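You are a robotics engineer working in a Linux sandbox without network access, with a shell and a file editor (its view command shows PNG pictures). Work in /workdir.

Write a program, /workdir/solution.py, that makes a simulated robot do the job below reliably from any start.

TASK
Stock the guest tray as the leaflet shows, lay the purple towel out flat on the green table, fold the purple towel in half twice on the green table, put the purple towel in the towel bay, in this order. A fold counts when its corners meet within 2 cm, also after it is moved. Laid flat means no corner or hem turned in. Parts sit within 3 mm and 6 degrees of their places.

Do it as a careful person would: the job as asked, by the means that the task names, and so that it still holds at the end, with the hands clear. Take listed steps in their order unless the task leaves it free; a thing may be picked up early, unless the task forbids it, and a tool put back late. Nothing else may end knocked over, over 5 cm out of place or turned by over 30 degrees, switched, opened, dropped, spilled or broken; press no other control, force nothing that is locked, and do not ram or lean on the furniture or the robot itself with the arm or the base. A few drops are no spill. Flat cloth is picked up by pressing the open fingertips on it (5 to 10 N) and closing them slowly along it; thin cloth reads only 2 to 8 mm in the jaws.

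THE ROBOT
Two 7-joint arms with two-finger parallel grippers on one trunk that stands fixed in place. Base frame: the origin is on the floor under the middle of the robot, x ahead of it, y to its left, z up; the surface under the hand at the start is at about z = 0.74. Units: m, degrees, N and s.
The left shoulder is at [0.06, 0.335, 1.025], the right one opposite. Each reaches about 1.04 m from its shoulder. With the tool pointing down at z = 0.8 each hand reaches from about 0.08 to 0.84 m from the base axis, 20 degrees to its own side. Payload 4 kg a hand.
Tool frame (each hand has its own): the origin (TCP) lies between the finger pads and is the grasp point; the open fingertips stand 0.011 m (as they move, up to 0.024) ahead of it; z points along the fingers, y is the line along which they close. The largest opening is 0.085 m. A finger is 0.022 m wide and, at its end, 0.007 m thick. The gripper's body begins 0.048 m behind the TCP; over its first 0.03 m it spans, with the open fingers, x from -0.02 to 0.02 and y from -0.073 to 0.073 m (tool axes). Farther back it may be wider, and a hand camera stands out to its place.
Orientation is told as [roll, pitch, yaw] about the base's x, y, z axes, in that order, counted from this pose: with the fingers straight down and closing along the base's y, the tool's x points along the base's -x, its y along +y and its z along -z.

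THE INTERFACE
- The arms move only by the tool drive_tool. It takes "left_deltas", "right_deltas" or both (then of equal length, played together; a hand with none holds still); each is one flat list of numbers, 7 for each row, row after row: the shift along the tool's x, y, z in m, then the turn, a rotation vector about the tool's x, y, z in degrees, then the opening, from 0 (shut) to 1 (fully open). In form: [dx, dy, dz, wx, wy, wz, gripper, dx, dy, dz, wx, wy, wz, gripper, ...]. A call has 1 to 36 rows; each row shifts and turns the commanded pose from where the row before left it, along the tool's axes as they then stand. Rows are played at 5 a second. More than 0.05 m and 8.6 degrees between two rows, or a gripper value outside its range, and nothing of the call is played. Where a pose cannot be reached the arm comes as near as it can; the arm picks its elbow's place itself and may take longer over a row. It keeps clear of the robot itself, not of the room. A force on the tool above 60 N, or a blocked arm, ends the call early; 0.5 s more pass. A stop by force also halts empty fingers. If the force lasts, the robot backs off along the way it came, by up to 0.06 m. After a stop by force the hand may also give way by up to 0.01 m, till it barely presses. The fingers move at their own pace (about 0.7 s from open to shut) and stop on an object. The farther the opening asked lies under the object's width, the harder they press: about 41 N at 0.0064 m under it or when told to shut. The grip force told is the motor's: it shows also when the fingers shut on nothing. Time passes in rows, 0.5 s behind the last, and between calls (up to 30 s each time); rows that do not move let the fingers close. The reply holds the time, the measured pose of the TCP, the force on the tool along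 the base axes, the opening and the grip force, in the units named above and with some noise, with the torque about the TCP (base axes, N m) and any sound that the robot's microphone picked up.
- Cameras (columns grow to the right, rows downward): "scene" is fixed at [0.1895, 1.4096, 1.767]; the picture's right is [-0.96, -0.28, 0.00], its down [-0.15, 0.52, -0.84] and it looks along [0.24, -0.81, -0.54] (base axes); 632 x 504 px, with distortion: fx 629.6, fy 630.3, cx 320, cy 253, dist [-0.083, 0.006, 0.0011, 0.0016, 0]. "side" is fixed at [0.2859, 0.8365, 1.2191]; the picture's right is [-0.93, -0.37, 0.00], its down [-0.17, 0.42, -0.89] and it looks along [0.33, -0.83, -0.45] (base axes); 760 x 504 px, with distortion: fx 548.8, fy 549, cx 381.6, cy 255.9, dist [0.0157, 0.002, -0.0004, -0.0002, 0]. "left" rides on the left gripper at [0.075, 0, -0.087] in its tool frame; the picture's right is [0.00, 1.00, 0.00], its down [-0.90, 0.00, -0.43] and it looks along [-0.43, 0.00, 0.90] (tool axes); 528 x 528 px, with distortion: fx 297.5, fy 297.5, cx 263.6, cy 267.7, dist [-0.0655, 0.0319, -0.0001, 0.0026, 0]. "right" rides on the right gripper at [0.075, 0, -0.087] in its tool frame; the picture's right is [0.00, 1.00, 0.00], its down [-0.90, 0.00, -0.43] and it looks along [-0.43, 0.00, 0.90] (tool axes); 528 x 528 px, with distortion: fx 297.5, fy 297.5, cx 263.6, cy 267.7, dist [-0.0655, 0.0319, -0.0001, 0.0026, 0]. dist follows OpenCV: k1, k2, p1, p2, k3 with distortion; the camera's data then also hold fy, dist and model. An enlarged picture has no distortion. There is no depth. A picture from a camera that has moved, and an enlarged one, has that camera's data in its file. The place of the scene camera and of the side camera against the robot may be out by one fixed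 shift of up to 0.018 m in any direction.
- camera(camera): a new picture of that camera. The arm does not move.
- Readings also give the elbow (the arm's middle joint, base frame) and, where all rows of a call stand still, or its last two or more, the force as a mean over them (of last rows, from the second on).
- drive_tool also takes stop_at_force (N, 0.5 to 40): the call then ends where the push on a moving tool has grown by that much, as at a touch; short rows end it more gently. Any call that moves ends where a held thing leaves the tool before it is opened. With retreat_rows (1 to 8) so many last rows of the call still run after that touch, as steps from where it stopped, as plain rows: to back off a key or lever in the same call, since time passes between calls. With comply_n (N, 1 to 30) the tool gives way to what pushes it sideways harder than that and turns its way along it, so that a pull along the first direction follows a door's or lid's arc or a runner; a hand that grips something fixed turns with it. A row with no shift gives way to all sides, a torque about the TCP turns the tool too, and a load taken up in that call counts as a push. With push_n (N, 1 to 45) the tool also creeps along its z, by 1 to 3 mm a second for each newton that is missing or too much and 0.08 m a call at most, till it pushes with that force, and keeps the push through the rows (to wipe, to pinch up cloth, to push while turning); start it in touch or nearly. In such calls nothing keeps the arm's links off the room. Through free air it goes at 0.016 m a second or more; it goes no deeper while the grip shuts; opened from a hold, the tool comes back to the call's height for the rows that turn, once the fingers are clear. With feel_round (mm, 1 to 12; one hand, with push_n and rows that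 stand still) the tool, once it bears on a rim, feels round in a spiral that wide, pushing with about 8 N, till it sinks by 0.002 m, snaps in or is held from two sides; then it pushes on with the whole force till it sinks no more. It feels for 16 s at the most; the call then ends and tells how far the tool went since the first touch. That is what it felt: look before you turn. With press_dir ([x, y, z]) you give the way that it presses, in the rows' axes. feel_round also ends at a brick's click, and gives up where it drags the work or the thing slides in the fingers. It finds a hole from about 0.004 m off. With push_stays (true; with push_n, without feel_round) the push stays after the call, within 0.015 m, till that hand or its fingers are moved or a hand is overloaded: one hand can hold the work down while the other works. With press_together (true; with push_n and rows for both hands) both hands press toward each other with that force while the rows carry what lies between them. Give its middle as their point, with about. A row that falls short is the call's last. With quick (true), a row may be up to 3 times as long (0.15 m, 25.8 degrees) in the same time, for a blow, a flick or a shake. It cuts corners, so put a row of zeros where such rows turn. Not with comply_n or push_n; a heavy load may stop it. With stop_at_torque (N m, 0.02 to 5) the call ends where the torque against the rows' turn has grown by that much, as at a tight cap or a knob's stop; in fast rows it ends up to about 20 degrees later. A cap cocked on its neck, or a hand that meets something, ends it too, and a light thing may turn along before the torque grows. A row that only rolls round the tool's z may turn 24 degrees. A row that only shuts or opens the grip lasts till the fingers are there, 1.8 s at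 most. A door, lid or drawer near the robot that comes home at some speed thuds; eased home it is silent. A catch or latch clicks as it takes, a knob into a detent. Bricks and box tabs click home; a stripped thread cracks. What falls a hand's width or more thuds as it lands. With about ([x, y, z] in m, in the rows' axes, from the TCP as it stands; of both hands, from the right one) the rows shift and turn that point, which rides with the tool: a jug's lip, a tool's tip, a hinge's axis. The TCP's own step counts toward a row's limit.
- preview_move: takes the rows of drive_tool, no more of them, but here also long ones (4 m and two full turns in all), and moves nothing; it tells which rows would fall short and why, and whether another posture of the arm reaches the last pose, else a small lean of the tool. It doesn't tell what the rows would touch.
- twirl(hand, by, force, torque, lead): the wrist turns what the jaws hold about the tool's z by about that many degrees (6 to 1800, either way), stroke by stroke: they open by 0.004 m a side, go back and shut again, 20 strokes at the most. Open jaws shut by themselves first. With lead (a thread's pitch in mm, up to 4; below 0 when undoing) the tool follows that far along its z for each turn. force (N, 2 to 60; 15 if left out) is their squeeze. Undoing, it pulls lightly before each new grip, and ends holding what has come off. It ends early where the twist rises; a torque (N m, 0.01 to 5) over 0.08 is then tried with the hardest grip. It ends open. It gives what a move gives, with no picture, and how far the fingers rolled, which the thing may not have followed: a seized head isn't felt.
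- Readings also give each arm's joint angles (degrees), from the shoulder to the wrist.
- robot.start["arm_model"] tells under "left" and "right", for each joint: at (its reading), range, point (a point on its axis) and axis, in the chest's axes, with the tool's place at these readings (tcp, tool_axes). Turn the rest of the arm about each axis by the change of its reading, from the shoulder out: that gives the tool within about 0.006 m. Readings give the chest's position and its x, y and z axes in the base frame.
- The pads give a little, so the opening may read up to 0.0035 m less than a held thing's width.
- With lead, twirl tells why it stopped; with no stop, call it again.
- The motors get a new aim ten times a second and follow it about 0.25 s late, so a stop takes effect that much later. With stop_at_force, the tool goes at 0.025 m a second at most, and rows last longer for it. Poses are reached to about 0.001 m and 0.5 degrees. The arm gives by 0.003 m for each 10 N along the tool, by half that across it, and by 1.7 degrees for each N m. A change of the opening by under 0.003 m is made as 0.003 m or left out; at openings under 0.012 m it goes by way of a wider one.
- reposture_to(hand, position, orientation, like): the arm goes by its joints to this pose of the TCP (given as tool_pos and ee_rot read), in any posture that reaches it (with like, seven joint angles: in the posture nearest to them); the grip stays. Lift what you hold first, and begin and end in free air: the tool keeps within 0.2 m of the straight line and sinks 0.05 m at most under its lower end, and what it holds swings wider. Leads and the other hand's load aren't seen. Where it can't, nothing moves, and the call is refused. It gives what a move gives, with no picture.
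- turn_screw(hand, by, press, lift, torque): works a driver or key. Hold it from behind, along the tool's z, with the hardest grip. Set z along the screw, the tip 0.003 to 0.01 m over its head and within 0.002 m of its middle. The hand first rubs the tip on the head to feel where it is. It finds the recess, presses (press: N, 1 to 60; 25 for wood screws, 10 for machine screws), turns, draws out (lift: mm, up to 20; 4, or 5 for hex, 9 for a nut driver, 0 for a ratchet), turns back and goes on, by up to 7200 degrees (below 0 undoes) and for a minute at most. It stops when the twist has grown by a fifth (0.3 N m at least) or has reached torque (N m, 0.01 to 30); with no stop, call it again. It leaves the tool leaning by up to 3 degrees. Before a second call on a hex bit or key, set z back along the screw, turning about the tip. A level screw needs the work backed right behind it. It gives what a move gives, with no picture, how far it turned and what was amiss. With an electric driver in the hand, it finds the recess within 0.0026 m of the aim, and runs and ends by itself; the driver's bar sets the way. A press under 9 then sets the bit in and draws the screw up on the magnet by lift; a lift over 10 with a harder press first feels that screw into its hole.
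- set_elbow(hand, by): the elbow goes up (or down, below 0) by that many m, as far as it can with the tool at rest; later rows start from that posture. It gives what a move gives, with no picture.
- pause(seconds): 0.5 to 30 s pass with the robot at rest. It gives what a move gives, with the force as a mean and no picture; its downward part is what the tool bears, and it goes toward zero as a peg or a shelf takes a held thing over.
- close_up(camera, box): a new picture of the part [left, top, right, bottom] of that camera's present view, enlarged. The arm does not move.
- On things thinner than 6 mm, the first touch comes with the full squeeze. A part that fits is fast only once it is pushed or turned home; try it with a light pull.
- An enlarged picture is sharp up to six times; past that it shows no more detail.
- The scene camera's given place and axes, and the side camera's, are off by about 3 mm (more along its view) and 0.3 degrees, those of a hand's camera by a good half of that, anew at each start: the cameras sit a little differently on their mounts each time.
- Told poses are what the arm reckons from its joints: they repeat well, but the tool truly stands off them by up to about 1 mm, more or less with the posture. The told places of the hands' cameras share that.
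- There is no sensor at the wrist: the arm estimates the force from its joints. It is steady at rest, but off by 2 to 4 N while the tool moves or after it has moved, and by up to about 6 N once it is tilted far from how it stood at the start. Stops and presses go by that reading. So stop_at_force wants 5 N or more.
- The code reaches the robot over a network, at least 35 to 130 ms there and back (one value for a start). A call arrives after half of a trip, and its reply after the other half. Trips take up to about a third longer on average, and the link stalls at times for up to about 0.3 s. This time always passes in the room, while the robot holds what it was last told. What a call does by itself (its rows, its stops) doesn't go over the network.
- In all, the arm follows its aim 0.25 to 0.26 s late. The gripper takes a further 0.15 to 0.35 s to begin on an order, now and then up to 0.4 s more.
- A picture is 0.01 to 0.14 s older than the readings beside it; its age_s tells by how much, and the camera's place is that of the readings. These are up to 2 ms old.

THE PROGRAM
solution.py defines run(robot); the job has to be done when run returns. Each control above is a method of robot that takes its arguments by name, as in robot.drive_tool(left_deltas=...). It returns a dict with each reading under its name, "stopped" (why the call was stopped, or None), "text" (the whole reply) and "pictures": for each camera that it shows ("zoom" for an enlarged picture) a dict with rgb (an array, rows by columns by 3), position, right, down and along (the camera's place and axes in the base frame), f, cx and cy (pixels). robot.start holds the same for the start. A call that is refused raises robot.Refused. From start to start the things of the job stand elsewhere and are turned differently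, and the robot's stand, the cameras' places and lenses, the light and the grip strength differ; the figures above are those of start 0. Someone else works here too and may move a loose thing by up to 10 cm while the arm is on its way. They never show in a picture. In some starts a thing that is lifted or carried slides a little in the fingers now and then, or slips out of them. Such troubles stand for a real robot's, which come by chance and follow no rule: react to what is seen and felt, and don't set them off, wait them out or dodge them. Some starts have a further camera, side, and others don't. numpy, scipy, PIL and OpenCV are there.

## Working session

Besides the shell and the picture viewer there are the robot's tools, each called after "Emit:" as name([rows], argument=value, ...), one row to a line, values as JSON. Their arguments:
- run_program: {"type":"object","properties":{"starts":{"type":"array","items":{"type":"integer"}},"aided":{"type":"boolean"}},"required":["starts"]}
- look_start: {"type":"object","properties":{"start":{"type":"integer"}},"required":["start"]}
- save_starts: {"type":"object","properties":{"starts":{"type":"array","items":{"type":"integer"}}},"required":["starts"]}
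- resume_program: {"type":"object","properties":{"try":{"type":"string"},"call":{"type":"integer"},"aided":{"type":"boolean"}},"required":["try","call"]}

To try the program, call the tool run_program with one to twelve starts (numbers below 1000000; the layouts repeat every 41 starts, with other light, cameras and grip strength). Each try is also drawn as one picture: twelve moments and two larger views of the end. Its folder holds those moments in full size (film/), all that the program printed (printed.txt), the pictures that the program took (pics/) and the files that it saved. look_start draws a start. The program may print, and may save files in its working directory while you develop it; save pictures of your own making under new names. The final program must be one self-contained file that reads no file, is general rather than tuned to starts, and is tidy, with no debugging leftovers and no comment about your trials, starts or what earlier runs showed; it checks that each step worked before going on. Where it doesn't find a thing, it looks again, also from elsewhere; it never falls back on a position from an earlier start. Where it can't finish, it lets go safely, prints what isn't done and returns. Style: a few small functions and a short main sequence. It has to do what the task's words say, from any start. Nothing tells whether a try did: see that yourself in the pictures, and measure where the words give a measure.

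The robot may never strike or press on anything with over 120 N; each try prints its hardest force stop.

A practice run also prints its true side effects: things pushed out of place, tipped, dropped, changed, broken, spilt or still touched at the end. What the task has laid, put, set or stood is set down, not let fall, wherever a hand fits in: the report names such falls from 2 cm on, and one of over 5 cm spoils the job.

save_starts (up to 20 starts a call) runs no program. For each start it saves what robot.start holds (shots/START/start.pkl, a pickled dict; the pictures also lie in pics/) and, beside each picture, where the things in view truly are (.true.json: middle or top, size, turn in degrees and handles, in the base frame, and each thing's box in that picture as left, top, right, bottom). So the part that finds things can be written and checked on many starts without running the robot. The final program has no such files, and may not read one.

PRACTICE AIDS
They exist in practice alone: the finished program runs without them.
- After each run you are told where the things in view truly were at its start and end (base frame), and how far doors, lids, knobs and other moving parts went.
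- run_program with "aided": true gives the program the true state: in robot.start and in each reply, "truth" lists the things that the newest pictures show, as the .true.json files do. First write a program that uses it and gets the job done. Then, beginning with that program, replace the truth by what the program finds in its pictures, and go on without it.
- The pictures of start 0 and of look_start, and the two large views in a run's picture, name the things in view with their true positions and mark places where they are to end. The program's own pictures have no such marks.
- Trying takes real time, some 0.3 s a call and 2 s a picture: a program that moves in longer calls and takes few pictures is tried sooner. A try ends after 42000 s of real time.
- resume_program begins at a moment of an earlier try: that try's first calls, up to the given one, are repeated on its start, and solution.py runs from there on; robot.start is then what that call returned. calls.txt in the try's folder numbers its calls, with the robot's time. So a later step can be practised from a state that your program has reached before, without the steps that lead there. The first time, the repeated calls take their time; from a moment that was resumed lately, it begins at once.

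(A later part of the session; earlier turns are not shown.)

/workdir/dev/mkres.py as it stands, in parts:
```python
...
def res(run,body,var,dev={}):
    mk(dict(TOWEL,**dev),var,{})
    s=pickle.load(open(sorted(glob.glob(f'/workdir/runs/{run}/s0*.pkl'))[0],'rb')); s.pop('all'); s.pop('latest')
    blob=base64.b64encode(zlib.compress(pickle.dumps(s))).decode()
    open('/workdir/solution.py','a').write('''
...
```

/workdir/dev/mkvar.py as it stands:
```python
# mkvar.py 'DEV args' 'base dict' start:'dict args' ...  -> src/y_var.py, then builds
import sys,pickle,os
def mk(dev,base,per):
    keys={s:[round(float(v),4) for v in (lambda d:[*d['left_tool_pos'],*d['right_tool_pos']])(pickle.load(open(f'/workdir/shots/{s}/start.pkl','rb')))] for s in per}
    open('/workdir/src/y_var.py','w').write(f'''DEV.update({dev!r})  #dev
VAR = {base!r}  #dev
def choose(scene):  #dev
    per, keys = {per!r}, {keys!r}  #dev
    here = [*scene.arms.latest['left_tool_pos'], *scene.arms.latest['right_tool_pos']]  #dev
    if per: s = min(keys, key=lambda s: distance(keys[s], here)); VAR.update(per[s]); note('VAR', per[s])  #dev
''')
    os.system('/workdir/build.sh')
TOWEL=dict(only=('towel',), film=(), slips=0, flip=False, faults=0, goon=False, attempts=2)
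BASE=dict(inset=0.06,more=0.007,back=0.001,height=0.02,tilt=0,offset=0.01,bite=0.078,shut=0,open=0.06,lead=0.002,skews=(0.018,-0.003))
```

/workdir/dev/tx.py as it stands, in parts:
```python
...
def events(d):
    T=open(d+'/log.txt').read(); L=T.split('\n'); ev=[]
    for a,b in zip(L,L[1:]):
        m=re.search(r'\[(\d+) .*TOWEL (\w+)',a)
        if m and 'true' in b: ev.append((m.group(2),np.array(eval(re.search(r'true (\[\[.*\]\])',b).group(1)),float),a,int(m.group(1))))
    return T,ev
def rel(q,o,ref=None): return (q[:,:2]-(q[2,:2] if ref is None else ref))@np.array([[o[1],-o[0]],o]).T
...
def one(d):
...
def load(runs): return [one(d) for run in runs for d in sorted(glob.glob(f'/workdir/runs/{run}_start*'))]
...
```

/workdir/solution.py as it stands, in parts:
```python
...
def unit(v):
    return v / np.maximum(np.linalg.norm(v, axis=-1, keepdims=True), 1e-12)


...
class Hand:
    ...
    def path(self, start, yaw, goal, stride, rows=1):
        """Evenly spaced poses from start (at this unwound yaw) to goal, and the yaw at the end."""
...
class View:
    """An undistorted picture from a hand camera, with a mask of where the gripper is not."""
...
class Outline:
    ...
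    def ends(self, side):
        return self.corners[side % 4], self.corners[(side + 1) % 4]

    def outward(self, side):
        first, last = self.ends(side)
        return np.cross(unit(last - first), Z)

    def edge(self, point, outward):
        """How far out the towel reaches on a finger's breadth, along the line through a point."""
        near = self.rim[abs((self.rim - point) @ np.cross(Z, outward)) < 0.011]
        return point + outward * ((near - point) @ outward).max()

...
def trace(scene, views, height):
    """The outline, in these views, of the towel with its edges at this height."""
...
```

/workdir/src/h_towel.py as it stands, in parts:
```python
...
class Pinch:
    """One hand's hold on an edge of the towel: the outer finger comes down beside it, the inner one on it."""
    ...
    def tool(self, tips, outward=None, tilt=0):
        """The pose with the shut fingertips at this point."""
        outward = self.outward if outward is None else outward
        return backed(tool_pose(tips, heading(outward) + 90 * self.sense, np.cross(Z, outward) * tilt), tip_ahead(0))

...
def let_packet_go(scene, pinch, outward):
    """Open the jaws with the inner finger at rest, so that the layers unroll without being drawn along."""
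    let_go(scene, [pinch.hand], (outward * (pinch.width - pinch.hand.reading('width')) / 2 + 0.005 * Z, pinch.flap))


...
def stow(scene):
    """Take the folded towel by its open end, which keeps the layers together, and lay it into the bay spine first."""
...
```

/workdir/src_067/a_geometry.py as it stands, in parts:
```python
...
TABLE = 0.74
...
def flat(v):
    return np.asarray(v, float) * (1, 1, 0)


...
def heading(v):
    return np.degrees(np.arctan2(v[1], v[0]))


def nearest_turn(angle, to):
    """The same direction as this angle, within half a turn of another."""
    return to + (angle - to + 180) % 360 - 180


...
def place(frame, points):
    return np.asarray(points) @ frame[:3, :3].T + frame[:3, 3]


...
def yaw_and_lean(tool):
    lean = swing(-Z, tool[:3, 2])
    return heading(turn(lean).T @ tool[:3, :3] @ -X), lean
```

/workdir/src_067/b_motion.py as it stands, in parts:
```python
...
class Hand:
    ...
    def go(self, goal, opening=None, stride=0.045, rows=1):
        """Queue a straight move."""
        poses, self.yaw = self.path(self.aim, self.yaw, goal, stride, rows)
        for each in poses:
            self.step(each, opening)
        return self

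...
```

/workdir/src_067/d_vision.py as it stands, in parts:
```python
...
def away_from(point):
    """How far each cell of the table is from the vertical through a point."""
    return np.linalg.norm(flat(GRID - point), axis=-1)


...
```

View /workdir/view/a.png

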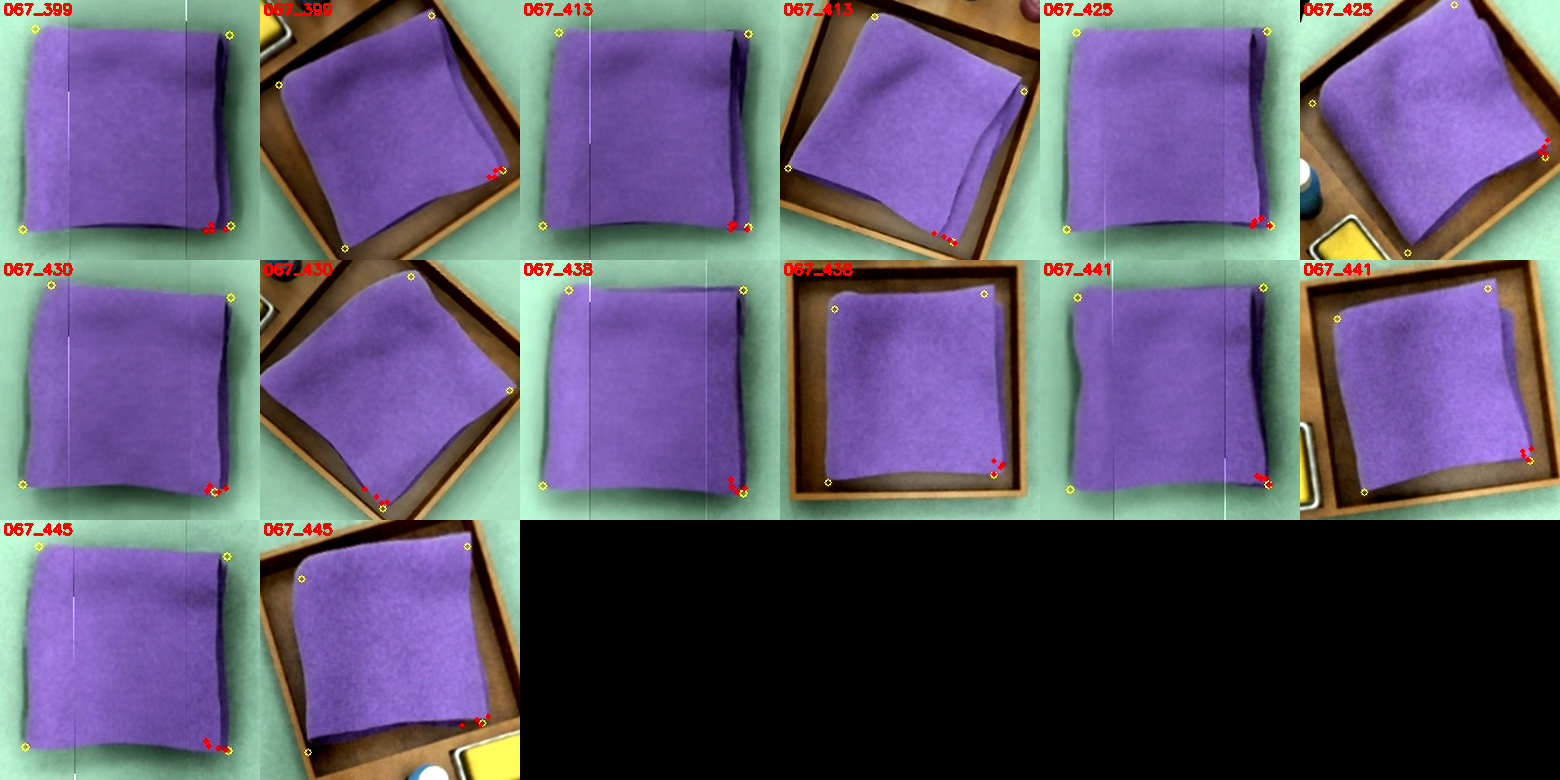

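```bash
cd /workdir && for r in 048 049 050 051 053 054 055 056 060 063 064 067; do f=$(ls runs/${r}_start*/solution.py 2>/dev/null| head -1); [ -n "$f" ] && echo $r $(grep -h "target = edge" $f | sed 's/.*- FLAP/FLAP/') $(grep -h "^SKEWS" $f | cut -c1-24) $(grep -h "turn_over(scene, \[pinch" $f) $(grep -h "0.105 \*" $f | wc -l) $(grep -h "let_go(scene, hands, (-" $f | cut -c25-); done
cat > dev/f2.py <<'E'
# second fold: where the corners land against the aim
import sys; sys.path.insert(0,'/workdir/dev')
from tx import *
rows=[]
for run in sys.argv[1:]:
  for d in sorted(glob.glob(f'/workdir/runs/{run}_start*')):
    try: r=one(d)
    except Exception: continue
    if 'fold' not in r: continue
    T,ev=events(d); m=re.findall(r'AIM (\[\[.*\]\]) (\w)\w* (\S+)',T); p=np.array(eval(m[-1][0]),float)[:,:2]; o=(p[1]-p[0])/np.linalg.norm(p[1]-p[0])
    i=[k for k,e in enumerate(ev) if e[0]=='turned'][-1]; c0=ev[i-2][1]; ref=c0[2,:2]
    pin=rel(ev[i-1][1],o,ref)-rel(c0,o,ref); tur=rel(ev[i][1],o,ref); end=rel(ev[i+1][1],o,ref); tgt=rel(p[3:],o,ref)[0]
    g=re.findall(r"G([0-9.]+)",ev[i-1][2])[0]; fl=re.findall(r"float64\(([0-9.]+)",ev[i-1][2]); z=re.findall(r"array\(\[(.*?)\]",ev[i-1][2])[0].split(',')[2]
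    rows.append((r['hand'],r['fold'][1,1]-r['aim'][1],r['name'],r,pin,tur,end,tgt,g,fl,z,p,ev[i][1][:,2]-740))
for h,e,n,r,pin,tur,end,tgt,g,fl,z,p,zt in sorted(rows,key=lambda r:r[:2]):
    print(h,n.ljust(8),'err%4d aim%3d AB%3d A%3d B%3d'%(e,r['aim'][1],r['strip'][0,1],r['fold'][0,1],r['fold'][1,1]),'w',r['w'].ljust(6),'G',g,'z',z.strip().ljust(6),'pinAB',np.int32(pin[:2,1]),'turnAB',np.int32(tur[:2,1]-tgt[1]),np.int32(zt[:2]),'endAB',np.int32(end[:2,1]-tgt[1]),'Cmoved',np.int32(end[2,1]),'at',np.int32(p[2]))
E
python3 dev/f2.py 053 054 055 056 060 063 064 067
```

```text
048 FLAP + VAR['more']) - onward NOTES.md build.sh dev final_044.py final_056.py pics runs shots solution.py src src_034 src_035 src_036 src_037 src_040 src_041 src_042 src_044 src_050 src_052 src_056 src_062 src_067 start0 view VAR['back'] SKEWS = (0.015, 0.001) turn_over(scene, [pinch], [target], 0.034) 1 (-0.018 NOTES.md build.sh dev final_044.py final_056.py pics runs shots solution.py src src_034 src_035 src_036 src_037 src_040 src_041 src_042 src_044 src_050 src_052 src_056 src_062 src_067 start0 view onward, 0.043), (0.045 NOTES.md build.sh dev final_044.py final_056.py pics runs shots solution.py src src_034 src_035 src_036 src_037 src_040 src_041 src_042 src_044 src_050 src_052 src_056 src_062 src_067 start0 view onward + 0.004 NOTES.md build.sh dev final_044.py final_056.py pics runs shots solution.py src src_034 src_035 src_036 src_037 src_040 src_041 src_042 src_044 src_050 src_052 src_056 src_062 src_067 start0 view Z, 0.06))
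049 FLAP + VAR['more']) - onward NOTES.md build.sh dev final_044.py final_056.py pics runs shots solution.py src src_034 src_035 src_036 src_037 src_040 src_041 src_042 src_044 src_050 src_052 src_056 src_062 src_067 start0 view VAR['back'] SKEWS = (0.015, 0.001) turn_over(scene, [pinch], [target], 0.034) 1 (-0.018 NOTES.md build.sh dev final_044.py final_056.py pics runs shots solution.py src src_034 src_035 src_036 src_037 src_040 src_041 src_042 src_044 src_050 src_052 src_056 src_062 src_067 start0 view onward, 0.043), (0.045 NOTES.md build.sh dev final_044.py final_056.py pics runs shots solution.py src src_034 src_035 src_036 src_037 src_040 src_041 src_042 src_044 src_050 src_052 src_056 src_062 src_067 start0 view onward + 0.004 NOTES.md build.sh dev final_044.py final_056.py pics runs shots solution.py src src_034 src_035 src_036 src_037 src_040 src_041 src_042 src_044 src_050 src_052 src_056 src_062 src_067 start0 view Z, 0.06))
050 FLAP + VAR['more']) - onward NOTES.md build.sh dev final_044.py final_056.py pics runs shots solution.py src src_034 src_035 src_036 src_037 src_040 src_041 src_042 src_044 src_050 src_052 src_056 src_062 src_067 start0 view VAR['back'] SKEWS = (0.015, 0.001) turn_over(scene, [pinch], [target], 0.034) 1 (-0.018 NOTES.md build.sh dev final_044.py final_056.py pics runs shots solution.py src src_034 src_035 src_036 src_037 src_040 src_041 src_042 src_044 src_050 src_052 src_056 src_062 src_067 start0 view onward, 0.043), (0.045 NOTES.md build.sh dev final_044.py final_056.py pics runs shots solution.py src src_034 src_035 src_036 src_037 src_040 src_041 src_042 src_044 src_050 src_052 src_056 src_062 src_067 start0 view onward + 0.004 NOTES.md build.sh dev final_044.py final_056.py pics runs shots solution.py src src_034 src_035 src_036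 src_037 src_040 src_041 src_042 src_044 src_050 src_052 src_056 src_062 src_067 start0 view Z, 0.06))
051 FLAP + 0.006) - onward NOTES.md build.sh dev final_044.py final_056.py pics runs shots solution.py src src_034 src_035 src_036 src_037 src_040 src_041 src_042 src_044 src_050 src_052 src_056 src_062 src_067 start0 view 0.002 SKEWS = (0.016, -0.003) turn_over(scene, [pinch], [target], 0.034) 1 (-0.018 NOTES.md build.sh dev final_044.py final_056.py pics runs shots solution.py src src_034 src_035 src_036 src_037 src_040 src_041 src_042 src_044 src_050 src_052 src_056 src_062 src_067 start0 view onward, 0.043), (0.045 NOTES.md build.sh dev final_044.py final_056.py pics runs shots solution.py src src_034 src_035 src_036 src_037 src_040 src_041 src_042 src_044 src_050 src_052 src_056 src_062 src_067 start0 view onward + 0.004 NOTES.md build.sh dev final_044.py final_056.py pics runs shots solution.py src src_034 src_035 src_036 src_037 src_040 src_041 src_042 src_044 src_050 src_052 src_056 src_062 src_067 start0 view Z, 0.06))
053 FLAP + 0.006) - onward NOTES.md build.sh dev final_044.py final_056.py pics runs shots solution.py src src_034 src_035 src_036 src_037 src_040 src_041 src_042 src_044 src_050 src_052 src_056 src_062 src_067 start0 view 0.002 SKEWS = (0.016, 0.001) turn_over(scene, [pinch], [target], 0.034) 1 (-0.018 NOTES.md build.sh dev final_044.py final_056.py pics runs shots solution.py src src_034 src_035 src_036 src_037 src_040 src_041 src_042 src_044 src_050 src_052 src_056 src_062 src_067 start0 view onward, 0.043), (0.045 NOTES.md build.sh dev final_044.py final_056.py pics runs shots solution.py src src_034 src_035 src_036 src_037 src_040 src_041 src_042 src_044 src_050 src_052 src_056 src_062 src_067 start0 view onward + 0.004 NOTES.md build.sh dev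 final_044.py final_056.py pics runs shots solution.py src src_034 src_035 src_036 src_037 src_040 src_041 src_042 src_044 src_050 src_052 src_056 src_062 src_067 start0 view Z, 0.06))
054 FLAP + 0.008) - onward NOTES.md build.sh dev final_044.py final_056.py pics runs shots solution.py src src_034 src_035 src_036 src_037 src_040 src_041 src_042 src_044 src_050 src_052 src_056 src_062 src_067 start0 view 0.002 SKEWS = (0.016, 0.001) turn_over(scene, [pinch], [target], 0.034) 1 (-0.018 NOTES.md build.sh dev final_044.py final_056.py pics runs shots solution.py src src_034 src_035 src_036 src_037 src_040 src_041 src_042 src_044 src_050 src_052 src_056 src_062 src_067 start0 view onward, 0.043), (0.045 NOTES.md build.sh dev final_044.py final_056.py pics runs shots solution.py src src_034 src_035 src_036 src_037 src_040 src_041 src_042 src_044 src_050 src_052 src_056 src_062 src_067 start0 view onward + 0.004 NOTES.md build.sh dev final_044.py final_056.py pics runs shots solution.py src src_034 src_035 src_036 src_037 src_040 src_041 src_042 src_044 src_050 src_052 src_056 src_062 src_067 start0 view Z, 0.06))
055 FLAP + 0.008) - onward NOTES.md build.sh dev final_044.py final_056.py pics runs shots solution.py src src_034 src_035 src_036 src_037 src_040 src_041 src_042 src_044 src_050 src_052 src_056 src_062 src_067 start0 view 0.002 SKEWS = (0.016, 0.001) turn_over(scene, [pinch], [target], 0.034) 1 (-0.018 NOTES.md build.sh dev final_044.py final_056.py pics runs shots solution.py src src_034 src_035 src_036 src_037 src_040 src_041 src_042 src_044 src_050 src_052 src_056 src_062 src_067 start0 view onward, 0.043), (0.045 NOTES.md build.sh dev final_044.py final_056.py pics runs shots solution.py src src_034 src_035 src_036 src_037 src_040 src_041 src_042 src_044 src_050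 src_052 src_056 src_062 src_067 start0 view onward + 0.004 NOTES.md build.sh dev final_044.py final_056.py pics runs shots solution.py src src_034 src_035 src_036 src_037 src_040 src_041 src_042 src_044 src_050 src_052 src_056 src_062 src_067 start0 view Z, 0.06))
056 FLAP + 0.008) - onward NOTES.md build.sh dev final_044.py final_056.py pics runs shots solution.py src src_034 src_035 src_036 src_037 src_040 src_041 src_042 src_044 src_050 src_052 src_056 src_062 src_067 start0 view 0.002 SKEWS = (0.016, 0.001) turn_over(scene, [pinch], [target], 0.034) 1 (-0.018 NOTES.md build.sh dev final_044.py final_056.py pics runs shots solution.py src src_034 src_035 src_036 src_037 src_040 src_041 src_042 src_044 src_050 src_052 src_056 src_062 src_067 start0 view onward, 0.043), (0.045 NOTES.md build.sh dev final_044.py final_056.py pics runs shots solution.py src src_034 src_035 src_036 src_037 src_040 src_041 src_042 src_044 src_050 src_052 src_056 src_062 src_067 start0 view onward + 0.004 NOTES.md build.sh dev final_044.py final_056.py pics runs shots solution.py src src_034 src_035 src_036 src_037 src_040 src_041 src_042 src_044 src_050 src_052 src_056 src_062 src_067 start0 view Z, 0.06))
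060 FLAP + 0.008) - onward NOTES.md build.sh dev final_044.py final_056.py pics runs shots solution.py src src_034 src_035 src_036 src_037 src_040 src_041 src_042 src_044 src_050 src_052 src_056 src_062 src_067 start0 view 0.002 SKEWS = (0.016, 0.001) turn_over(scene, [pinch], [target], 0.034) 1 (-0.018 NOTES.md build.sh dev final_044.py final_056.py pics runs shots solution.py src src_034 src_035 src_036 src_037 src_040 src_041 src_042 src_044 src_050 src_052 src_056 src_062 src_067 start0 view onward, 0.043), (0.045 NOTES.md build.sh dev final_044.py final_056.py pics runs shots solution.py src src_034 src_035 src_036 src_037 src_040 src_041 src_042 src_044 src_050 src_052 src_056 src_062 src_067 start0 view onward + 0.004 NOTES.md build.sh dev final_044.py final_056.py pics runs shots solution.py src src_034 src_035 src_036 src_037 src_040 src_041 src_042 src_044 src_050 src_052 src_056 src_062 src_067 start0 view Z, 0.06))
063 FLAP + 0.008) - onward NOTES.md build.sh dev final_044.py final_056.py pics runs shots solution.py src src_034 src_035 src_036 src_037 src_040 src_041 src_042 src_044 src_050 src_052 src_056 src_062 src_067 start0 view 0.002 SKEWS = (0.016, 0.001) turn_over(scene, [pinch], [target], 0.034) 1 (-0.018 NOTES.md build.sh dev final_044.py final_056.py pics runs shots solution.py src src_034 src_035 src_036 src_037 src_040 src_041 src_042 src_044 src_050 src_052 src_056 src_062 src_067 start0 view onward, 0.043), (0.045 NOTES.md build.sh dev final_044.py final_056.py pics runs shots solution.py src src_034 src_035 src_036 src_037 src_040 src_041 src_042 src_044 src_050 src_052 src_056 src_062 src_067 start0 view onward + 0.004 NOTES.md build.sh dev final_044.py final_056.py pics runs shots solution.py src src_034 src_035 src_036 src_037 src_040 src_041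 src_042 src_044 src_050 src_052 src_056 src_062 src_067 start0 view Z, 0.06))
064 FLAP + 0.008) - onward NOTES.md build.sh dev final_044.py final_056.py pics runs shots solution.py src src_034 src_035 src_036 src_037 src_040 src_041 src_042 src_044 src_050 src_052 src_056 src_062 src_067 start0 view 0.002 SKEWS = (0.016, 0.001) turn_over(scene, [pinch], [target], 0.034) 1 (-0.018 NOTES.md build.sh dev final_044.py final_056.py pics runs shots solution.py src src_034 src_035 src_036 src_037 src_040 src_041 src_042 src_044 src_050 src_052 src_056 src_062 src_067 start0 view onward, 0.043), (0.045 NOTES.md build.sh dev final_044.py final_056.py pics runs shots solution.py src src_034 src_035 src_036 src_037 src_040 src_041 src_042 src_044 src_050 src_052 src_056 src_062 src_067 start0 view onward + 0.004 NOTES.md build.sh dev final_044.py final_056.py pics runs shots solution.py src src_034 src_035 src_036 src_037 src_040 src_041 src_042 src_044 src_050 src_052 src_056 src_062 src_067 start0 view Z, 0.06))
067 FLAP + 0.008) - onward NOTES.md build.sh dev final_044.py final_056.py pics runs shots solution.py src src_034 src_035 src_036 src_037 src_040 src_041 src_042 src_044 src_050 src_052 src_056 src_062 src_067 start0 view 0.002 SKEWS = (0.016, 0.001) turn_over(scene, [pinch], [target], 0.034) 1 (-0.018 NOTES.md build.sh dev final_044.py final_056.py pics runs shots solution.py src src_034 src_035 src_036 src_037 src_040 src_041 src_042 src_044 src_050 src_052 src_056 src_062 src_067 start0 view onward, 0.043), (0.045 NOTES.md build.sh dev final_044.py final_056.py pics runs shots solution.py src src_034 src_035 src_036 src_037 src_040 src_041 src_042 src_044 src_050 src_052 src_056 src_062 src_067 start0 view onward + 0.004 NOTES.md build.sh dev final_044.py final_056.py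 pics runs shots solution.py src src_034 src_035 src_036 src_037 src_040 src_041 src_042 src_044 src_050 src_052 src_056 src_062 src_067 start0 view Z, 0.06))
l1 064_38   err -12 aim 11 AB 15 A  6 B  0 w 0.0069 G 32.2 z 0.7735 pinAB [11  8] turnAB [ 20 -38] [45 26] endAB [40 33] Cmoved 0 at [369 132]
l1 067_438  err -12 aim 17 AB 14 A 11 B  5 w 0.0073 G 27.9 z 0.7695 pinAB [21 10] turnAB [ 15 -38] [59 30] endAB [49 43] Cmoved 2 at [384 129]
l1 053_8    err -11 aim 11 AB  7 A 13 B  0 w 0.0068 G 35.5 z 0.77   pinAB [13  8] turnAB [  0 -38] [65 25] endAB [52 38] Cmoved 0 at [408 117]
l1 067_413  err -11 aim  8 AB  9 A 10 B -2 w 0.0076 G 18.9 z 0.7704 pinAB [28  9] turnAB [ 17 -33] [64 31] endAB [51 38] Cmoved 0 at [369  41]
l1 060_21   err -11 aim 12 AB 13 A  8 B  1 w 0.007  G 30.7 z 0.7732 pinAB [18  8] turnAB [ 11 -37] [59 28] endAB [46 39] Cmoved 0 at [468 180]
l1 054_0    err -10 aim 16 AB 12 A 10 B  6 w 0.0076 G 21.7 z 0.7703 pinAB [13 11] turnAB [ 12 -36] [63 26] endAB [46 41] Cmoved 0 at [413 197]
l1 064_24   err -10 aim  6 AB  7 A  8 B -3 w 0.008  G 16.8 z 0.7695 pinAB [12  9] turnAB [ 13 -35] [60 28] endAB [50 38] Cmoved 0 at [509 162]
l1 063_3    err -10 aim  7 AB  5 A  8 B -2 w 0.0073 G 23.3 z 0.7704 pinAB [16 10] turnAB [  8 -34] [62 27] endAB [51 40] Cmoved 0 at [374  39]
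l1 063_6    err -10 aim  8 AB  9 A  6 B -1 w 0.0076 G 27.2 z 0.77   pinAB [10  6] turnAB [ 17 -34] [57 26] endAB [42 34] Cmoved 0 at [370  79]
l1 067_441  err  -9 aim 16 AB 12 A  9 B  6 w 0.0076 G 18.9 z 0.7695 pinAB [10 10] turnAB [ 14 -34] [60 26] endAB [44 41] Cmoved 0 at [462 229]
l1 060_0    err  -9 aim 13 AB 12 A  7 B  4 w 0.008  G 21.7 z 0.7701 pinAB [12  9] turnAB [ 19 -34] [62 26] endAB [45 41] Cmoved 0 at [413 198]
l1 053_30   err  -9 aim 11 AB 16 A  0 B  2 w 0.0069 G 26.9 z 0.7734 pinAB [8 8] turnAB [ 20 -39] [44 28] endAB [39 41] Cmoved 2 at [465 103]
l1 060_38   err  -8 aim  8 AB  7 A  6 B  0 w 0.008  G 19.7 z 0.7696 pinAB [17  9] turnAB [ 16 -29] [62 26] endAB [46 40] Cmoved 0 at [371 128]
l1 056_339  err  -8 aim  9 AB 10 A  5 B  1 w 0.0081 G 18.7 z 0.7692 pinAB [23  9] turnAB [ 20 -32] [61 26] endAB [47 43] Cmoved 1 at [368  82]
l1 060_2    err  -7 aim  5 AB  6 A  4 B -2 w 0.008  G 14.8 z 7.699e-01 pinAB [16  7] turnAB [ 14 -33] [63 26] endAB [47 39] Cmoved 0 at [345  42]
l1 056_362  err  -7 aim  8 AB 11 A  5 B  1 w 0.0084 G 16.6 z 0.7699 pinAB [10  5] turnAB [ 13 -32] [61 27] endAB [45 41] Cmoved 0 at [457 146]
l1 054_21   err  -7 aim 12 AB 11 A  7 B  5 w 0.007  G 34.4 z 0.7721 pinAB [10  6] turnAB [  3 -39] [59 27] endAB [42 40] Cmoved 0 at [482 187]
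l1 063_11   err  -7 aim  7 AB  0 A 12 B  0 w 0.0067 G 40.5 z 0.7714 pinAB [16  7] turnAB [ -6 -29] [59 26] endAB [54 41] Cmoved 0 at [385  83]
l1 055_19   err  -6 aim 10 AB 15 A  9 B  4 w 0.0081 G 21.1 z 0.7688 pinAB [12  9] turnAB [ 11 -41] [62 29] endAB [48 43] Cmoved 1 at [417 101]
l1 055_16   err  -6 aim 15 AB 14 A 11 B  9 w 0.0079 G 16.3 z 0.7693 pinAB [11  8] turnAB [ 20 -34] [60 26] endAB [48 45] Cmoved 0 at [410 247]
l1 053_34   err  -5 aim  5 AB 15 A  2 B  0 w 0.0084 G 19.8 z 0.7693 pinAB [11  4] turnAB [ 16 -38] [54 27] endAB [46 44] Cmoved 3 at [466 147]
l1 055_1    err  -4 aim  9 AB 13 A  8 B  5 w 0.0076 G 16.6 z 0.7704 pinAB [16  5] turnAB [ 14 -36] [61 35] endAB [45 42] Cmoved 0 at [366  67]
l1 055_18   err  -4 aim 11 AB 14 A  6 B  7 w 0.0068 G 31.2 z 0.773  pinAB [11  6] turnAB [ 13 -38] [51 28] endAB [41 41] Cmoved 0 at [467 230]
l1 055_6    err  -4 aim  7 AB 10 A  9 B  3 w 0.008  G 31.1 z 0.77   pinAB [ 8 13] turnAB [  4 -29] [47 39] endAB [47 40] Cmoved 1 at [368  85]
l1 060_5    err  -4 aim 13 AB 13 A  3 B  9 w 0.0072 G 20.6 z 0.7711 pinAB [9 6] turnAB [ 15 -39] [53 26] endAB [40 46] Cmoved 0 at [410  98]
l1 054_2    err  -4 aim 15 AB 13 A 16 B 11 w 0.008  G 13.8 z 7.703e-01 pinAB [19  6] turnAB [ 14 -37] [60 31] endAB [51 46] Cmoved 2 at [372  42]
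l1 067_430  err  -3 aim 11 AB 14 A 14 B  8 w 0.0076 G 21.8 z 0.7695 pinAB [24  6] turnAB [ 16 -34] [63 31] endAB [52 46] Cmoved 0 at [423  79]
l1 054_38   err  -3 aim 10 AB 13 A 10 B  6 w 0.0071 G 23.4 z 0.7723 pinAB [11  6] turnAB [ 12 -38] [61 28] endAB [48 45] Cmoved 0 at [371 130]
l1 056_352  err  -2 aim  9 AB 10 A 13 B  6 w 0.0067 G 32.2 z 0.7704 pinAB [16 12] turnAB [ 20 -27] [59 26] endAB [54 48] Cmoved 0 at [506 163]
l1 054_5    err  -2 aim 15 AB 12 A 11 B 13 w 0.0076 G 20.4 z 0.77   pinAB [14  8] turnAB [ 14 -37] [63 29] endAB [48 49] Cmoved 0 at [418  85]
l1 053_4    err  -1 aim 10 AB 13 A 12 B  8 w 0.0071 G 22.6 z 0.7694 pinAB [56  7] turnAB [ 24 -28] [65 41] endAB [51 48] Cmoved 0 at [413 106]
l1 054_14   err  -1 aim 11 AB 12 A  9 B  9 w 0.0076 G 20.6 z 0.7724 pinAB [5 3] turnAB [ 18 -35] [52 29] endAB [43 43] Cmoved 1 at [474 190]
r1 056_335  err  -9 aim 11 AB 10 A  5 B  1 w 0.0076 G 25.8 z 0.7693 pinAB [12  6] turnAB [  4 -37] [64 25] endAB [45 41] Cmoved 0 at [464  62]
r1 060_32   err  -9 aim 12 AB 12 A  8 B  3 w 0.0084 G 19.2 z 0.7698 pinAB [12  7] turnAB [ 16 -33] [62 29] endAB [47 42] Cmoved 1 at [372 191]
r1 067_399  err  -8 aim  7 AB  6 A 10 B -1 w 0.0084 G 18.3 z 0.7707 pinAB [12  4] turnAB [ 10 -34] [62 26] endAB [47 35] Cmoved 0 at [477 100]
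r1 054_32   err  -7 aim  7 AB 12 A  3 B  0 w 0.0067 G 32.7 z 0.7735 pinAB [6 3] turnAB [ 21 -39] [46 27] endAB [41 38] Cmoved 1 at [372 194]
r1 063_15   err  -7 aim 10 AB 13 A  7 B  3 w 0.0067 G 33.8 z 0.7704 pinAB [11  7] turnAB [ 27 -27] [51 28] endAB [46 41] Cmoved 1 at [474  67]
r1 064_10   err  -7 aim  5 AB  8 A  7 B -2 w 0.0076 G 19.4 z 0.7692 pinAB [19  5] turnAB [ 18 -30] [65 30] endAB [50 40] Cmoved 0 at [464 -14]
r1 055_9    err  -7 aim 10 AB 14 A  4 B  3 w 0.0073 G 28.3 z 0.7716 pinAB [11  6] turnAB [ 16 -36] [55 26] endAB [44 43] Cmoved 0 at [479  80]
r1 053_12   err  -6 aim 12 AB 10 A 18 B  5 w 0.0075 G 20.8 z 0.7698 pinAB [16  6] turnAB [ 15 -31] [63 27] endAB [53 41] Cmoved -1 at [472  71]
r1 056_358  err  -6 aim 17 AB 22 A 10 B 10 w 0.0068 G 29.8 z 0.7715 pinAB [3 3] turnAB [ 20 -32] [50 28] endAB [40 41] Cmoved 1 at [465 100]
r1 067_445  err  -5 aim 15 AB 11 A 16 B  9 w 0.0064 G 37.4 z 0.7717 pinAB [13  7] turnAB [ 10 -36] [63 28] endAB [50 43] Cmoved 0 at [464  76]
r1 064_26   err  -5 aim 12 AB 12 A 11 B  6 w 0.008  G 18.4 z 0.771  pinAB [14  4] turnAB [ 15 -35] [62 29] endAB [49 45] Cmoved 1 at [343 104]
r1 063_10   err  -4 aim 15 AB 13 A 14 B 10 w 0.0065 G 37.2 z 0.77   pinAB [36  7] turnAB [ 16 -36] [65 32] endAB [49 45] Cmoved 0 at [459   0]
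r1 056_343  err  -4 aim 10 AB  4 A 19 B  6 w 0.0073 G 27.7 z 0.7712 pinAB [13  6] turnAB [  9 -34] [66 25] endAB [56 43] Cmoved 0 at [468  65]
r1 067_425  err  -4 aim  9 AB 10 A 11 B  5 w 0.0073 G 21.9 z 0.7705 pinAB [13  8] turnAB [ 19 -33] [65 28] endAB [53 46] Cmoved 0 at [464  66]
r1 055_17   err  -3 aim  8 AB  8 A 12 B  5 w 0.0066 G 38.6 z 0.7706 pinAB [16  9] turnAB [ 14 -28] [60 26] endAB [53 46] Cmoved 0 at [470  54]
r1 056_364  err  -1 aim 13 AB 14 A 13 B 11 w 0.0072 G 22.4 z 0.7685 pinAB [17  7] turnAB [ 19 -33] [61 34] endAB [49 48] Cmoved 0 at [477  61]
r1 053_7    err   0 aim 15 AB 11 A 13 B 14 w 0.0067 G 25.5 z 0.7712 pinAB [9 8] turnAB [  7 -35] [60 27] endAB [47 48] Cmoved 0 at [484  85]
r1 064_15   err   0 aim  7 AB 15 A  9 B  6 w 0.0079 G 16.6 z 0.7698 pinAB [15  4] turnAB [ 13 -37] [60 34] endAB [49 46] Cmoved 0 at [469  68]
r1 053_36   err   2 aim 15 AB 16 A  8 B 18 w 0.0073 G 18.0 z 0.7685 pinAB [7 6] turnAB [ 16 -35] [60 32] endAB [43 52] Cmoved -1 at [479  67]
r1 063_35   err   4 aim 11 AB  9 A 18 B 15 w 0.0067 G 25.4 z 0.7704 pinAB [11  2] turnAB [ 17 -33] [61 30] endAB [51 49] Cmoved 1 at [468  77]
r1 064_35   err   4 aim 12 AB  9 A 21 B 16 w 0.0073 G 21.5 z 0.7702 pinAB [8 1] turnAB [ 12 -34] [63 31] endAB [51 47] Cmoved 0 at [468  74]
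r1 064_40   err   4 aim  7 AB 14 A  5 B 11 w 0.0076 G 17.8 z 0.7721 pinAB [6 3] turnAB [ 17 -32] [47 26] endAB [41 47] Cmoved -1 at [473  93]
r1 063_40   err   8 aim 12 AB 12 A 19 B 20 w 0.0079 G 18.0 z 0.7691 pinAB [7 1] turnAB [ 16 -34] [61 31] endAB [51 52] Cmoved -1 at [474  92]
```

```bash
cd /workdir && cat dev/fb.py dev/zc.py | head -60; sed -n '/^class View/,/^def /p' src/d_vision.py | head -70; sed -n '/^def overhead/,/^$/p' src/*.py
```

```text
# table packet and bay packet for every start of runs, large
import sys,glob; sys.path.insert(0,'/workdir/dev')
from common import *
ims=[]
for run in sys.argv[1:]:
  for d in sorted(glob.glob(f'/workdir/runs/{run}_start*')):
    l=sorted(glob.glob(d+'/t*_look.jpg')); s=sorted(glob.glob(d+'/t*_stowed.jpg'))
    for f in l[-1:]+s[-1:]:
        im=cv2.imread(f)[...,::-1]; k=(95 if 'look' in f else 80); im=im[k:400-k,k:400-k]
        im=np.ascontiguousarray(cv2.resize(im,(260,260),interpolation=cv2.INTER_CUBIC)); im=np.uint8(np.clip((im-40.)*1.5,0,255))
        cv2.putText(im,f.split('/')[-2].replace('start',''),(3,14),0,0.5,(255,0,0),2); ims.append(im)
sheet(ims,6,'/workdir/view/a.png')
# far open corner of the packet, from the right camera only, rectified at z=+15mm, 10 mm grid
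import sys,pickle; sys.path.insert(0,'/workdir/dev')
from common import *
ims=[]
for f in sys.argv[1:]:
    w=pickle.load(open(f,'rb')); rgb,pos,M,_=w['views'][-1]; c=w['towel']
    g=c+np.arange(0.12,-0.12,-0.0006)[:,None,None]*[1,0,0]+np.arange(0.0,-0.12,-0.0006)[:,None]*[0,1,0]+[0,0,0.015]
    p=(g-pos)@M.T; im=cv2.remap(rgb,np.float32(p[...,:2]/p[...,2:]),None,cv2.INTER_CUBIC); im=np.uint8(np.clip((im-20.)*2,0,255))
    for k in range(0,400,33): im[k,-12:]=255
    cv2.putText(im,f.split('start')[1][:-4],(3,14),0,0.5,(255,0,0),2); ims.append(im)
sheet(ims,7,'/workdir/view/a.png')
class View:
    """An undistorted picture from a hand camera, with a mask of where the gripper is not."""

    def __init__(self, picture, tool, width, mount, balance=1):
        lens = np.array([[picture['f'], 0, picture['cx']], [0, picture.get('fy', picture['f']), picture['cy']], [0, 0, 1]])
        self.rgb = cv2.undistort(np.float32(picture['rgb'][..., :3] / 255 * balance), lens, np.array(picture.get('dist', [0.0] * 5)))
        self.position = place(tool, mount)
        self.matrix = lens @ np.array([picture['right'], picture['down'], picture['along']])
        self.free = np.ones(self.rgb.shape[:2], np.uint8)
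        for block in hand_blocks(width)[:10]:
            corners = np.array(list(itertools.product(*block.T)))
            self.fill(self.free, place(tool, corners), 0)
        self.free = cv2.erode(self.free, np.ones((5, 5), np.uint8), borderValue=0)

    def depth(self, points):
        return (points - self.position) @ self.matrix[2]

    def project(self, points):
        scaled = (points - self.position) @ self.matrix.T
        return scaled[..., :2] / np.maximum(scaled[..., 2:], 0.004)

    def pixels_per_metre(self, point):
        return np.linalg.norm(np.cross(self.matrix[0], self.matrix[2])) / max(self.depth(point), 0.05)

    def on_level(self, pixels, height):
        """Where the rays through these pixels meet a level plane."""
        rays = np.insert(np.asarray(pixels, float), 2, 1, axis=-1) @ np.linalg.inv(self.matrix).T
        return self.position + rays * (height - self.position[2]) / np.minimum(rays[..., 2:], -1e-3)

    def fill(self, image, points, value):
        cv2.fillConvexPoly(image, cv2.convexHull(np.int32(np.round(self.project(points)))), value)

    def sees(self, points):
        return sample(self.free, self.project(points), cv2.INTER_NEAREST) > 0

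    def without(self, things):
        """The same view with the outlines of these things masked out."""
        view = copy.copy(self)
        view.free = self.free.copy()
        for thing in things:
            for solid in thing.shape.solids:
                grown = solid + 0.002 * unit(solid - solid.mean(0))
                self.fill(view.free, place(thing.frame, grown), 0)
        view.edges = self.edges * view.free
        return view

    def table_colour(self):
        pixels = np.argwhere(self.free[::6, ::6])[:, ::-1] * 6
        x, y, _ = self.on_level(pixels, TABLE).T
        colours = self.rgb[pixels[:, 1], pixels[:, 0]][(x > 0.3) & (x < 0.85) & (abs(y) < 0.65)]
        greenness = np.log(colours[:, 1] / (np.maximum(colours[:, 0], colours[:, 2]) + 0.02) + 0.02)
        return np.median(colours[greenness > np.percentile(greenness, 65)], axis=0)

    def coloured(self, colour):
        """The mask of the pixels within a colour range."""
        (low, high), saturation, value = colour
        hue, s, v = np.moveaxis(self.hsv, -1, 0)
        return np.float32(((hue - low) % 360 <= high - low) & (s >= saturation[0]) & (s <= saturation[1])
                          & (v >= value[0]) & (v <= value[1])) * self.free

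    @cached_property
    def hsv(self):
        return cv2.cvtColor(cv2.GaussianBlur(self.rgb, (0, 0), 1.0), cv2.COLOR_RGB2HSV)

    @cached_property
    def tones(self):
        """Brightness and two colour differences; the colours weigh more, as shadows lack them."""
        mix = np.float32([[0.33, 0.34, 0.33], [1.5, -1.5, 0], [0.75, 0.75, -1.5]])
        return cv2.GaussianBlur(np.sqrt(self.rgb + 0.02) @ mix.T, (0, 0), 0.7)

def overhead(views, images, points):
    """The mean of some picture-sized images at these points, over the views that show them."""
    total = sum(sample(image, view.project(points)) for view, image in zip(views, images))
    return total / np.maximum(sum(view.sees(points) * 1.0 for view in views), 1)
```

```bash
cd /workdir && cat > dev/oh.py <<'E'
# overhang of the upper layers, as the pictures tell it, against the stow pinch
import sys,pickle,re,glob,types; sys.path.insert(0,'/workdir/dev'); sys.path.insert(0,'/workdir')
import solution as S, numpy as np
from tx import one,events
def outline(f,layers):
    w=pickle.load(open(f,'rb')); vs=[]
    for rgb,pos,M,free in w['views']:
        v=S.View.__new__(S.View); v.rgb=np.float32(rgb)/200; v.position=pos; v.matrix=M; v.free=np.unpackbits(free)[:528*528].reshape(528,528); vs.append(v)
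    sc=types.SimpleNamespace(towel=np.linalg.norm(S.GRID-w['towel'],axis=-1)<0.02)
    return S.trace(sc,vs,S.LAYER*layers)
rows=[]
for run in sys.argv[1:]:
  for d in sorted(glob.glob(f'/workdir/runs/{run}_start*')):
    r=one(d)
    if 'bay' not in r: continue
    T,ev=events(d); i=[k for k,e in enumerate(ev) if e[0]=='turned'][-1]
    a=[e for e in ev[:i] if e[0]=='look'][-1]; b=[e for e in ev[i:] if e[0]=='look'][0]; p=[e for e in ev[i:] if e[0]=='pinched'][0]
    s,k=outline(d+'/w%03d.pkl'%a[3],2),outline(d+'/w%03d.pkl'%b[3],4)
    o=S.unit(np.mean(k.ends(S.RIGHT),0)-np.mean(k.ends(S.LEFT),0)); n=k.outward(S.NEAR)
    h=[(k.edge(k.middle+t*n,o)-s.edge(k.middle+t*n,o))@o*1000 for t in (0.06,0.024,-0.02,-0.06)]
    rows.append((h[1],r['name'],np.int32(np.round(h)),re.findall(r"', ([0-9.]+)",p[2])[0],np.int32(r['fold'][[0,1,3],1]),np.int32((r['bay']-r['fold'])[[0,1,3],1])))
for _,*r in sorted(rows): print(r[0].ljust(8),'overhang near..far',r[1],'w',r[2].ljust(6),'before',r[3],'change',r[4])
E
python3 dev/oh.py 055 056 063 064 067
```

```text
055_18   overhang near..far [ 5  1  0 -3] w 0.0128 before [6 7 0] change [ 0 -1  7]
055_9    overhang near..far [ 4  1 -1 -4] w 0.0127 before [ 4  3 -3] change [-6 -8  6]
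056_335  overhang near..far [ 4  1  0 -2] w 0.0132 before [5 1 0] change [ 0 -1  5]
064_38   overhang near..far [ 4  2  0 -3] w 0.0132 before [ 6  0 -1] change [7 8 9]
067_441  overhang near..far [ 5  2  0 -2] w 0.0129 before [9 6 2] change [-6 -6  5]
056_362  overhang near..far [ 7  4 -1 -2] w 0.0124 before [ 5  1 -2] change [-4 -1  6]
063_6    overhang near..far [ 5  4  0 -2] w 0.0125 before [ 6 -1 -1] change [0 2 8]
056_339  overhang near..far [ 5  4  0 -2] w 0.0128 before [ 5  1 -4] change [-29 -28 -30]
055_16   overhang near..far [ 6  4  0 -3] w 0.0132 before [11  9  3] change [-3 -6  4]
067_413  overhang near..far [10  5 -1 -3] w 0.0129 before [10 -2 -2] change [ 1 -6  8]
067_425  overhang near..far [11  5 -2 -3] w 0.0132 before [11  5 -2] change [-15 -11   8]
056_358  overhang near..far [ 7  5  1 -1] w 0.0124 before [10 10  5] change [-1 -7  6]
055_1    overhang near..far [ 9  5  0 -6] w 0.0131 before [ 8  5 -4] change [ 3 -2  6]
064_10   overhang near..far [ 9  5 -1 -5] w 0.0127 before [ 7 -2 -6] change [ -8 -11   2]
064_40   overhang near..far [10  6  0 -3] w 0.0129 before [ 5 11 -2] change [-12 -12   2]
055_19   overhang near..far [ 9  6  0 -3] w 0.0129 before [9 4 0] change [ 2  0 10]
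063_11   overhang near..far [13  7  1 -3] w 0.0126 before [12  0 -3] change [-2  1  8]
067_399  overhang near..far [11  7 -2 -4] w 0.0135 before [10 -1 -4] change [-1 -2  9]
056_364  overhang near..far [ 9  7  1 -3] w 0.0128 before [13 11  1] change [-10 -13   4]
064_26   overhang near..far [10  7 -1 -4] w 0.0127 before [11  6 -3] change [-4 -5  6]
063_10   overhang near..far [ 9  8  3 -3] w 0.0137 before [14 10  1] change [-14 -16   0]
055_6    overhang near..far [9 8 6 4] w 0.0125 before [9 3 2] change [-5  0  6]
067_438  overhang near..far [10  8  1 -2] w 0.0123 before [11  5  1] change [-5 -6  6]
064_24   overhang near..far [11  8  0 -3] w 0.0128 before [ 8 -3 -5] change [ -4 -11   1]
063_15   overhang near..far [11  9  4  1] w 0.0127 before [ 7  3 -4] change [ -7 -10   6]
064_15   overhang near..far [13  9  2 -3] w 0.0101 before [ 9  6 -5] change [193 189 199]
063_35   overhang near..far [14  9  4 -1] w 0.0135 before [18 15  3] change [-6 -5 -6]
063_40   overhang near..far [14 10  3 -2] w 0.0132 before [19 20  1] change [ -6 -10   9]
063_3    overhang near..far [12 10  2 -4] w 0.0127 before [ 8 -2 -6] change [ -5 -11   0]
067_445  overhang near..far [14 10  3 -3] w 0.0099 before [16  9  0] change [ 8  5 13]
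067_430  overhang near..far [14 11  2 -3] w 0.0104 before [14  8 -2] change [10 12 15]
056_343  overhang near..far [16 11  2 -4] w 0.012  before [19  6  0] change [-20 -24  -5]
055_17   overhang near..far [15 12  7  1] w 0.0136 before [12  5 -5] change [-13 -10  -5]
064_35   overhang near..far [16 13  9  5] w 0.0107 before [21 16  2] change [14 15 22]
056_352  overhang near..far [16 14  5  1] w 0.0131 before [13  6 -4] change [-10  -8  -4]
```

```bash
cd /workdir/dev && cat > r68.py <<'E'
from mkres import *
import sys
back,height,lean=map(float,sys.argv[2:5]); go=len(sys.argv)>5
body=f'''hand=sc.arms.right; hand.opening=0; o=unit(flat(hand.aim[:3,1])); o=o*-np.sign(o[1]); tips=place(hand.aim,0.024*Z)
    sense=1 if abs(nearest_turn(yaw_and_lean(hand.aim)[0]-heading(o)-90,0))<45 else -1
    sc.towel=away_from(tips-0.03*o)<0.08; p=Pinch(hand,tips,o,sense,0.064,4)
    hand.go(p.tool(flat(tips)-o*{back}+Z*(TABLE+{height}),tilt={lean}),stride=0.01); let_packet_go(sc,p,o)
    if {go}:
        with suppress(Trouble): stow(sc)'''
res(sys.argv[1],body,{},dict(film=()))
E
python3 r68.py 064_start15 0.014 0.025 10 go; grep "true" ../runs/064_start15/log.txt | sed -n '15,18p'
```

```text
2155 solution.py
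[52 128 376]    true [[395, -218, 800], [420, -168, 774], [395, -244, 743], [399, -238, 755]] 0.26 0.81
[53 132 386]    true [[396, -254, 750], [395, -251, 760], [395, -244, 743], [398, -239, 749]] 0.27 0.78
[61 144 401]    true [[396, -254, 750], [395, -251, 760], [395, -244, 743], [398, -239, 749]] 0.27 0.78
[66 156 437]    true [[405, -215, 758], [400, -211, 801], [406, -213, 752], [405, -209, 759]] 0.22 0.801
```

Emit:
resume_program(try="064_start15", call=66, aided=true)

```text
start 15: the program ran to its end; ended at 219 s after 26 calls; force stops 0; side effects: none; picture: runs/068_start15/film.png
truly, at the start (base frame, m): guest tray middle [0.744, -0.578, 0.753], turned 39.0 degrees; green rinsing cup middle [0.608, 0.287, 0.784], turned -90.0 degrees; green cup lid middle [0.518, 0.288, 0.761], turned -90.0 degrees; shampoo bottle middle [0.687, 0.171, 0.79], turned -90.0 degrees; body wash bottle middle [0.617, 0.172, 0.79], turned -90.0 degrees; white soap dish middle [0.407, 0.177, 0.754], turned 158.0 degrees; yellow soap bar middle [0.432, 0.306, 0.759], turned -104.0 degrees; toothbrush box middle [0.693, 0.306, 0.827], turned -90.0 degrees; toothbrush box middle [0.692, 0.246, 0.827], turned -90.0 degrees; purple towel middle [0.582, -0.121, 0.754], its own corners [[0.709, 0.002, 0.743], [0.462, 0.048, 0.744], [0.468, -0.244, 0.743], [0.666, -0.294, 0.758]], 62% lying open; green table top [0.77, -0.1, 0.74], turned -90.0 degrees; towel bay top [0.788, -0.633, 0.745], turned 39.0 degrees
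truly, at the end (base frame, m): guest tray middle [0.744, -0.578, 0.753], turned 39.0 degrees; green rinsing cup middle [0.608, 0.287, 0.784], turned -90.0 degrees; green cup lid middle [0.518, 0.288, 0.761], turned -90.0 degrees; shampoo bottle middle [0.687, 0.171, 0.79], turned -90.0 degrees; body wash bottle middle [0.617, 0.172, 0.79], turned -90.0 degrees; white soap dish middle [0.407, 0.177, 0.754], turned 158.0 degrees; yellow soap bar middle [0.432, 0.306, 0.759], turned -104.0 degrees; toothbrush box middle [0.693, 0.306, 0.827], turned -90.0 degrees; toothbrush box middle [0.692, 0.246, 0.827], turned -90.0 degrees; purple towel middle [0.795, -0.645, 0.759], its own corners [[0.788, -0.754, 0.755], [0.769, -0.75, 0.761], [0.771, -0.744, 0.748], [0.782, -0.747, 0.751]], 27% lying open; green table top [0.77, -0.1, 0.74], turned -90.0 degrees; towel bay top [0.788, -0.633, 0.745], turned 39.0 degrees; grey parts board middle [0.572, 0.232, 0.753], turned -90.0 degrees
```

```bash
cd /workdir && cut -c1-200 runs/068_start15/log.txt | grep -v "shown\|options"
```

```text
[1 160 41] TOWEL let go 
[1 160 41]    true [[398, -241, 748], [393, -235, 758], [398, -231, 743], [398, -228, 748]] 0.27 0.781
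[3 165 47] tray 0.91 [ 744.1 -579.1  739.1] yaw 38.6 tilt 0.1 moved [-2, 7]
[6 169 51] TOWEL look [[563, -106], [401, -81], [393, -233], [550, -250]] [163 151 158 145] 0.0241
[6 169 51]    true [[398, -241, 748], [393, -235, 758], [398, -231, 743], [398, -228, 748]] 0.27 0.781
[11 181 85] TOWEL pinched [('right', 0.0113, 'G41.5', [0.6, -3.0, 5.9], array([ 0.4506, -0.1887,  0.7745]), np.float64(0.061), [-11.6, 41.3, -24.0, 118.0, -11.1, 19.6, -0.1])]
[11 181 85]    true [[410, -205, 757], [397, -198, 797], [406, -202, 753], [407, -199, 761]] 0.22 0.799
[12 184 101] TOWEL let go 
[12 184 101]    true [[394, -246, 748], [387, -239, 758], [394, -233, 743], [394, -232, 749]] 0.26 0.776
[15 188 106] TOWEL look [[567, -120], [407, -86], [385, -242], [544, -265]] [163 157 160 146] 0.0243
[15 188 106]    true [[394, -246, 748], [387, -239, 758], [394, -233, 743], [394, -232, 749]] 0.26 0.776
[20 200 140] TOWEL pinched [('right', 0.0139, 'G39.1', [0.7, -3.5, 6.0], array([ 0.4504, -0.1877,  0.7728]), np.float64(0.0724), [-12.3, 41.5, -24.5, 119.7, -14.0, 16.6, -1.1])]
[20 200 140]    true [[407, -197, 754], [394, -194, 778], [399, -194, 749], [402, -191, 761]] 0.22 0.8
[21 203 164] TOWEL lifted 
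[21 203 164]    true [[419, -109, 886], [408, -99, 910], [412, -108, 877], [415, -102, 892]] 0.11 0.929
[22 208 201] TOWEL over 
[22 208 201]    true [[695, -603, 898], [683, -604, 916], [688, -608, 882], [684, -600, 899]] 0.11 0.941
[23 211 233] TOWEL in (0.0125, 32.7, [1.7, 1.4, 1.0])
[23 211 233]    true [[751, -697, 791], [737, -695, 807], [757, -713, 774], [742, -697, 788]] 0.2 0.824
[24 214 249] TOWEL let go 
[24 214 249]    true [[788, -754, 755], [769, -750, 761], [771, -744, 748], [782, -747, 751]] 0.27 0.787
[24 214 249] bay [ 787.2 -633.6  745. ] yaw 38.6 tilt 0.0 outward [ 0.66 -0.75  0.  ]
[26 219 254] tray 0.87 [ 744.  -579.2  739.2] yaw 38.6 tilt 0.0 moved [4, -3]
[26 219 254] TOWEL stowed [[814, -534], [672, -624], [768, -755], [910, -667]] [167 162 166 164] 0.0261
[26 219 254]    true [[788, -754, 755], [769, -750, 761], [771, -744, 748], [782, -747, 751]] 0.27 0.787
[26 219 254] in bay [-89, -101, -5] [82, 78, -5]
```

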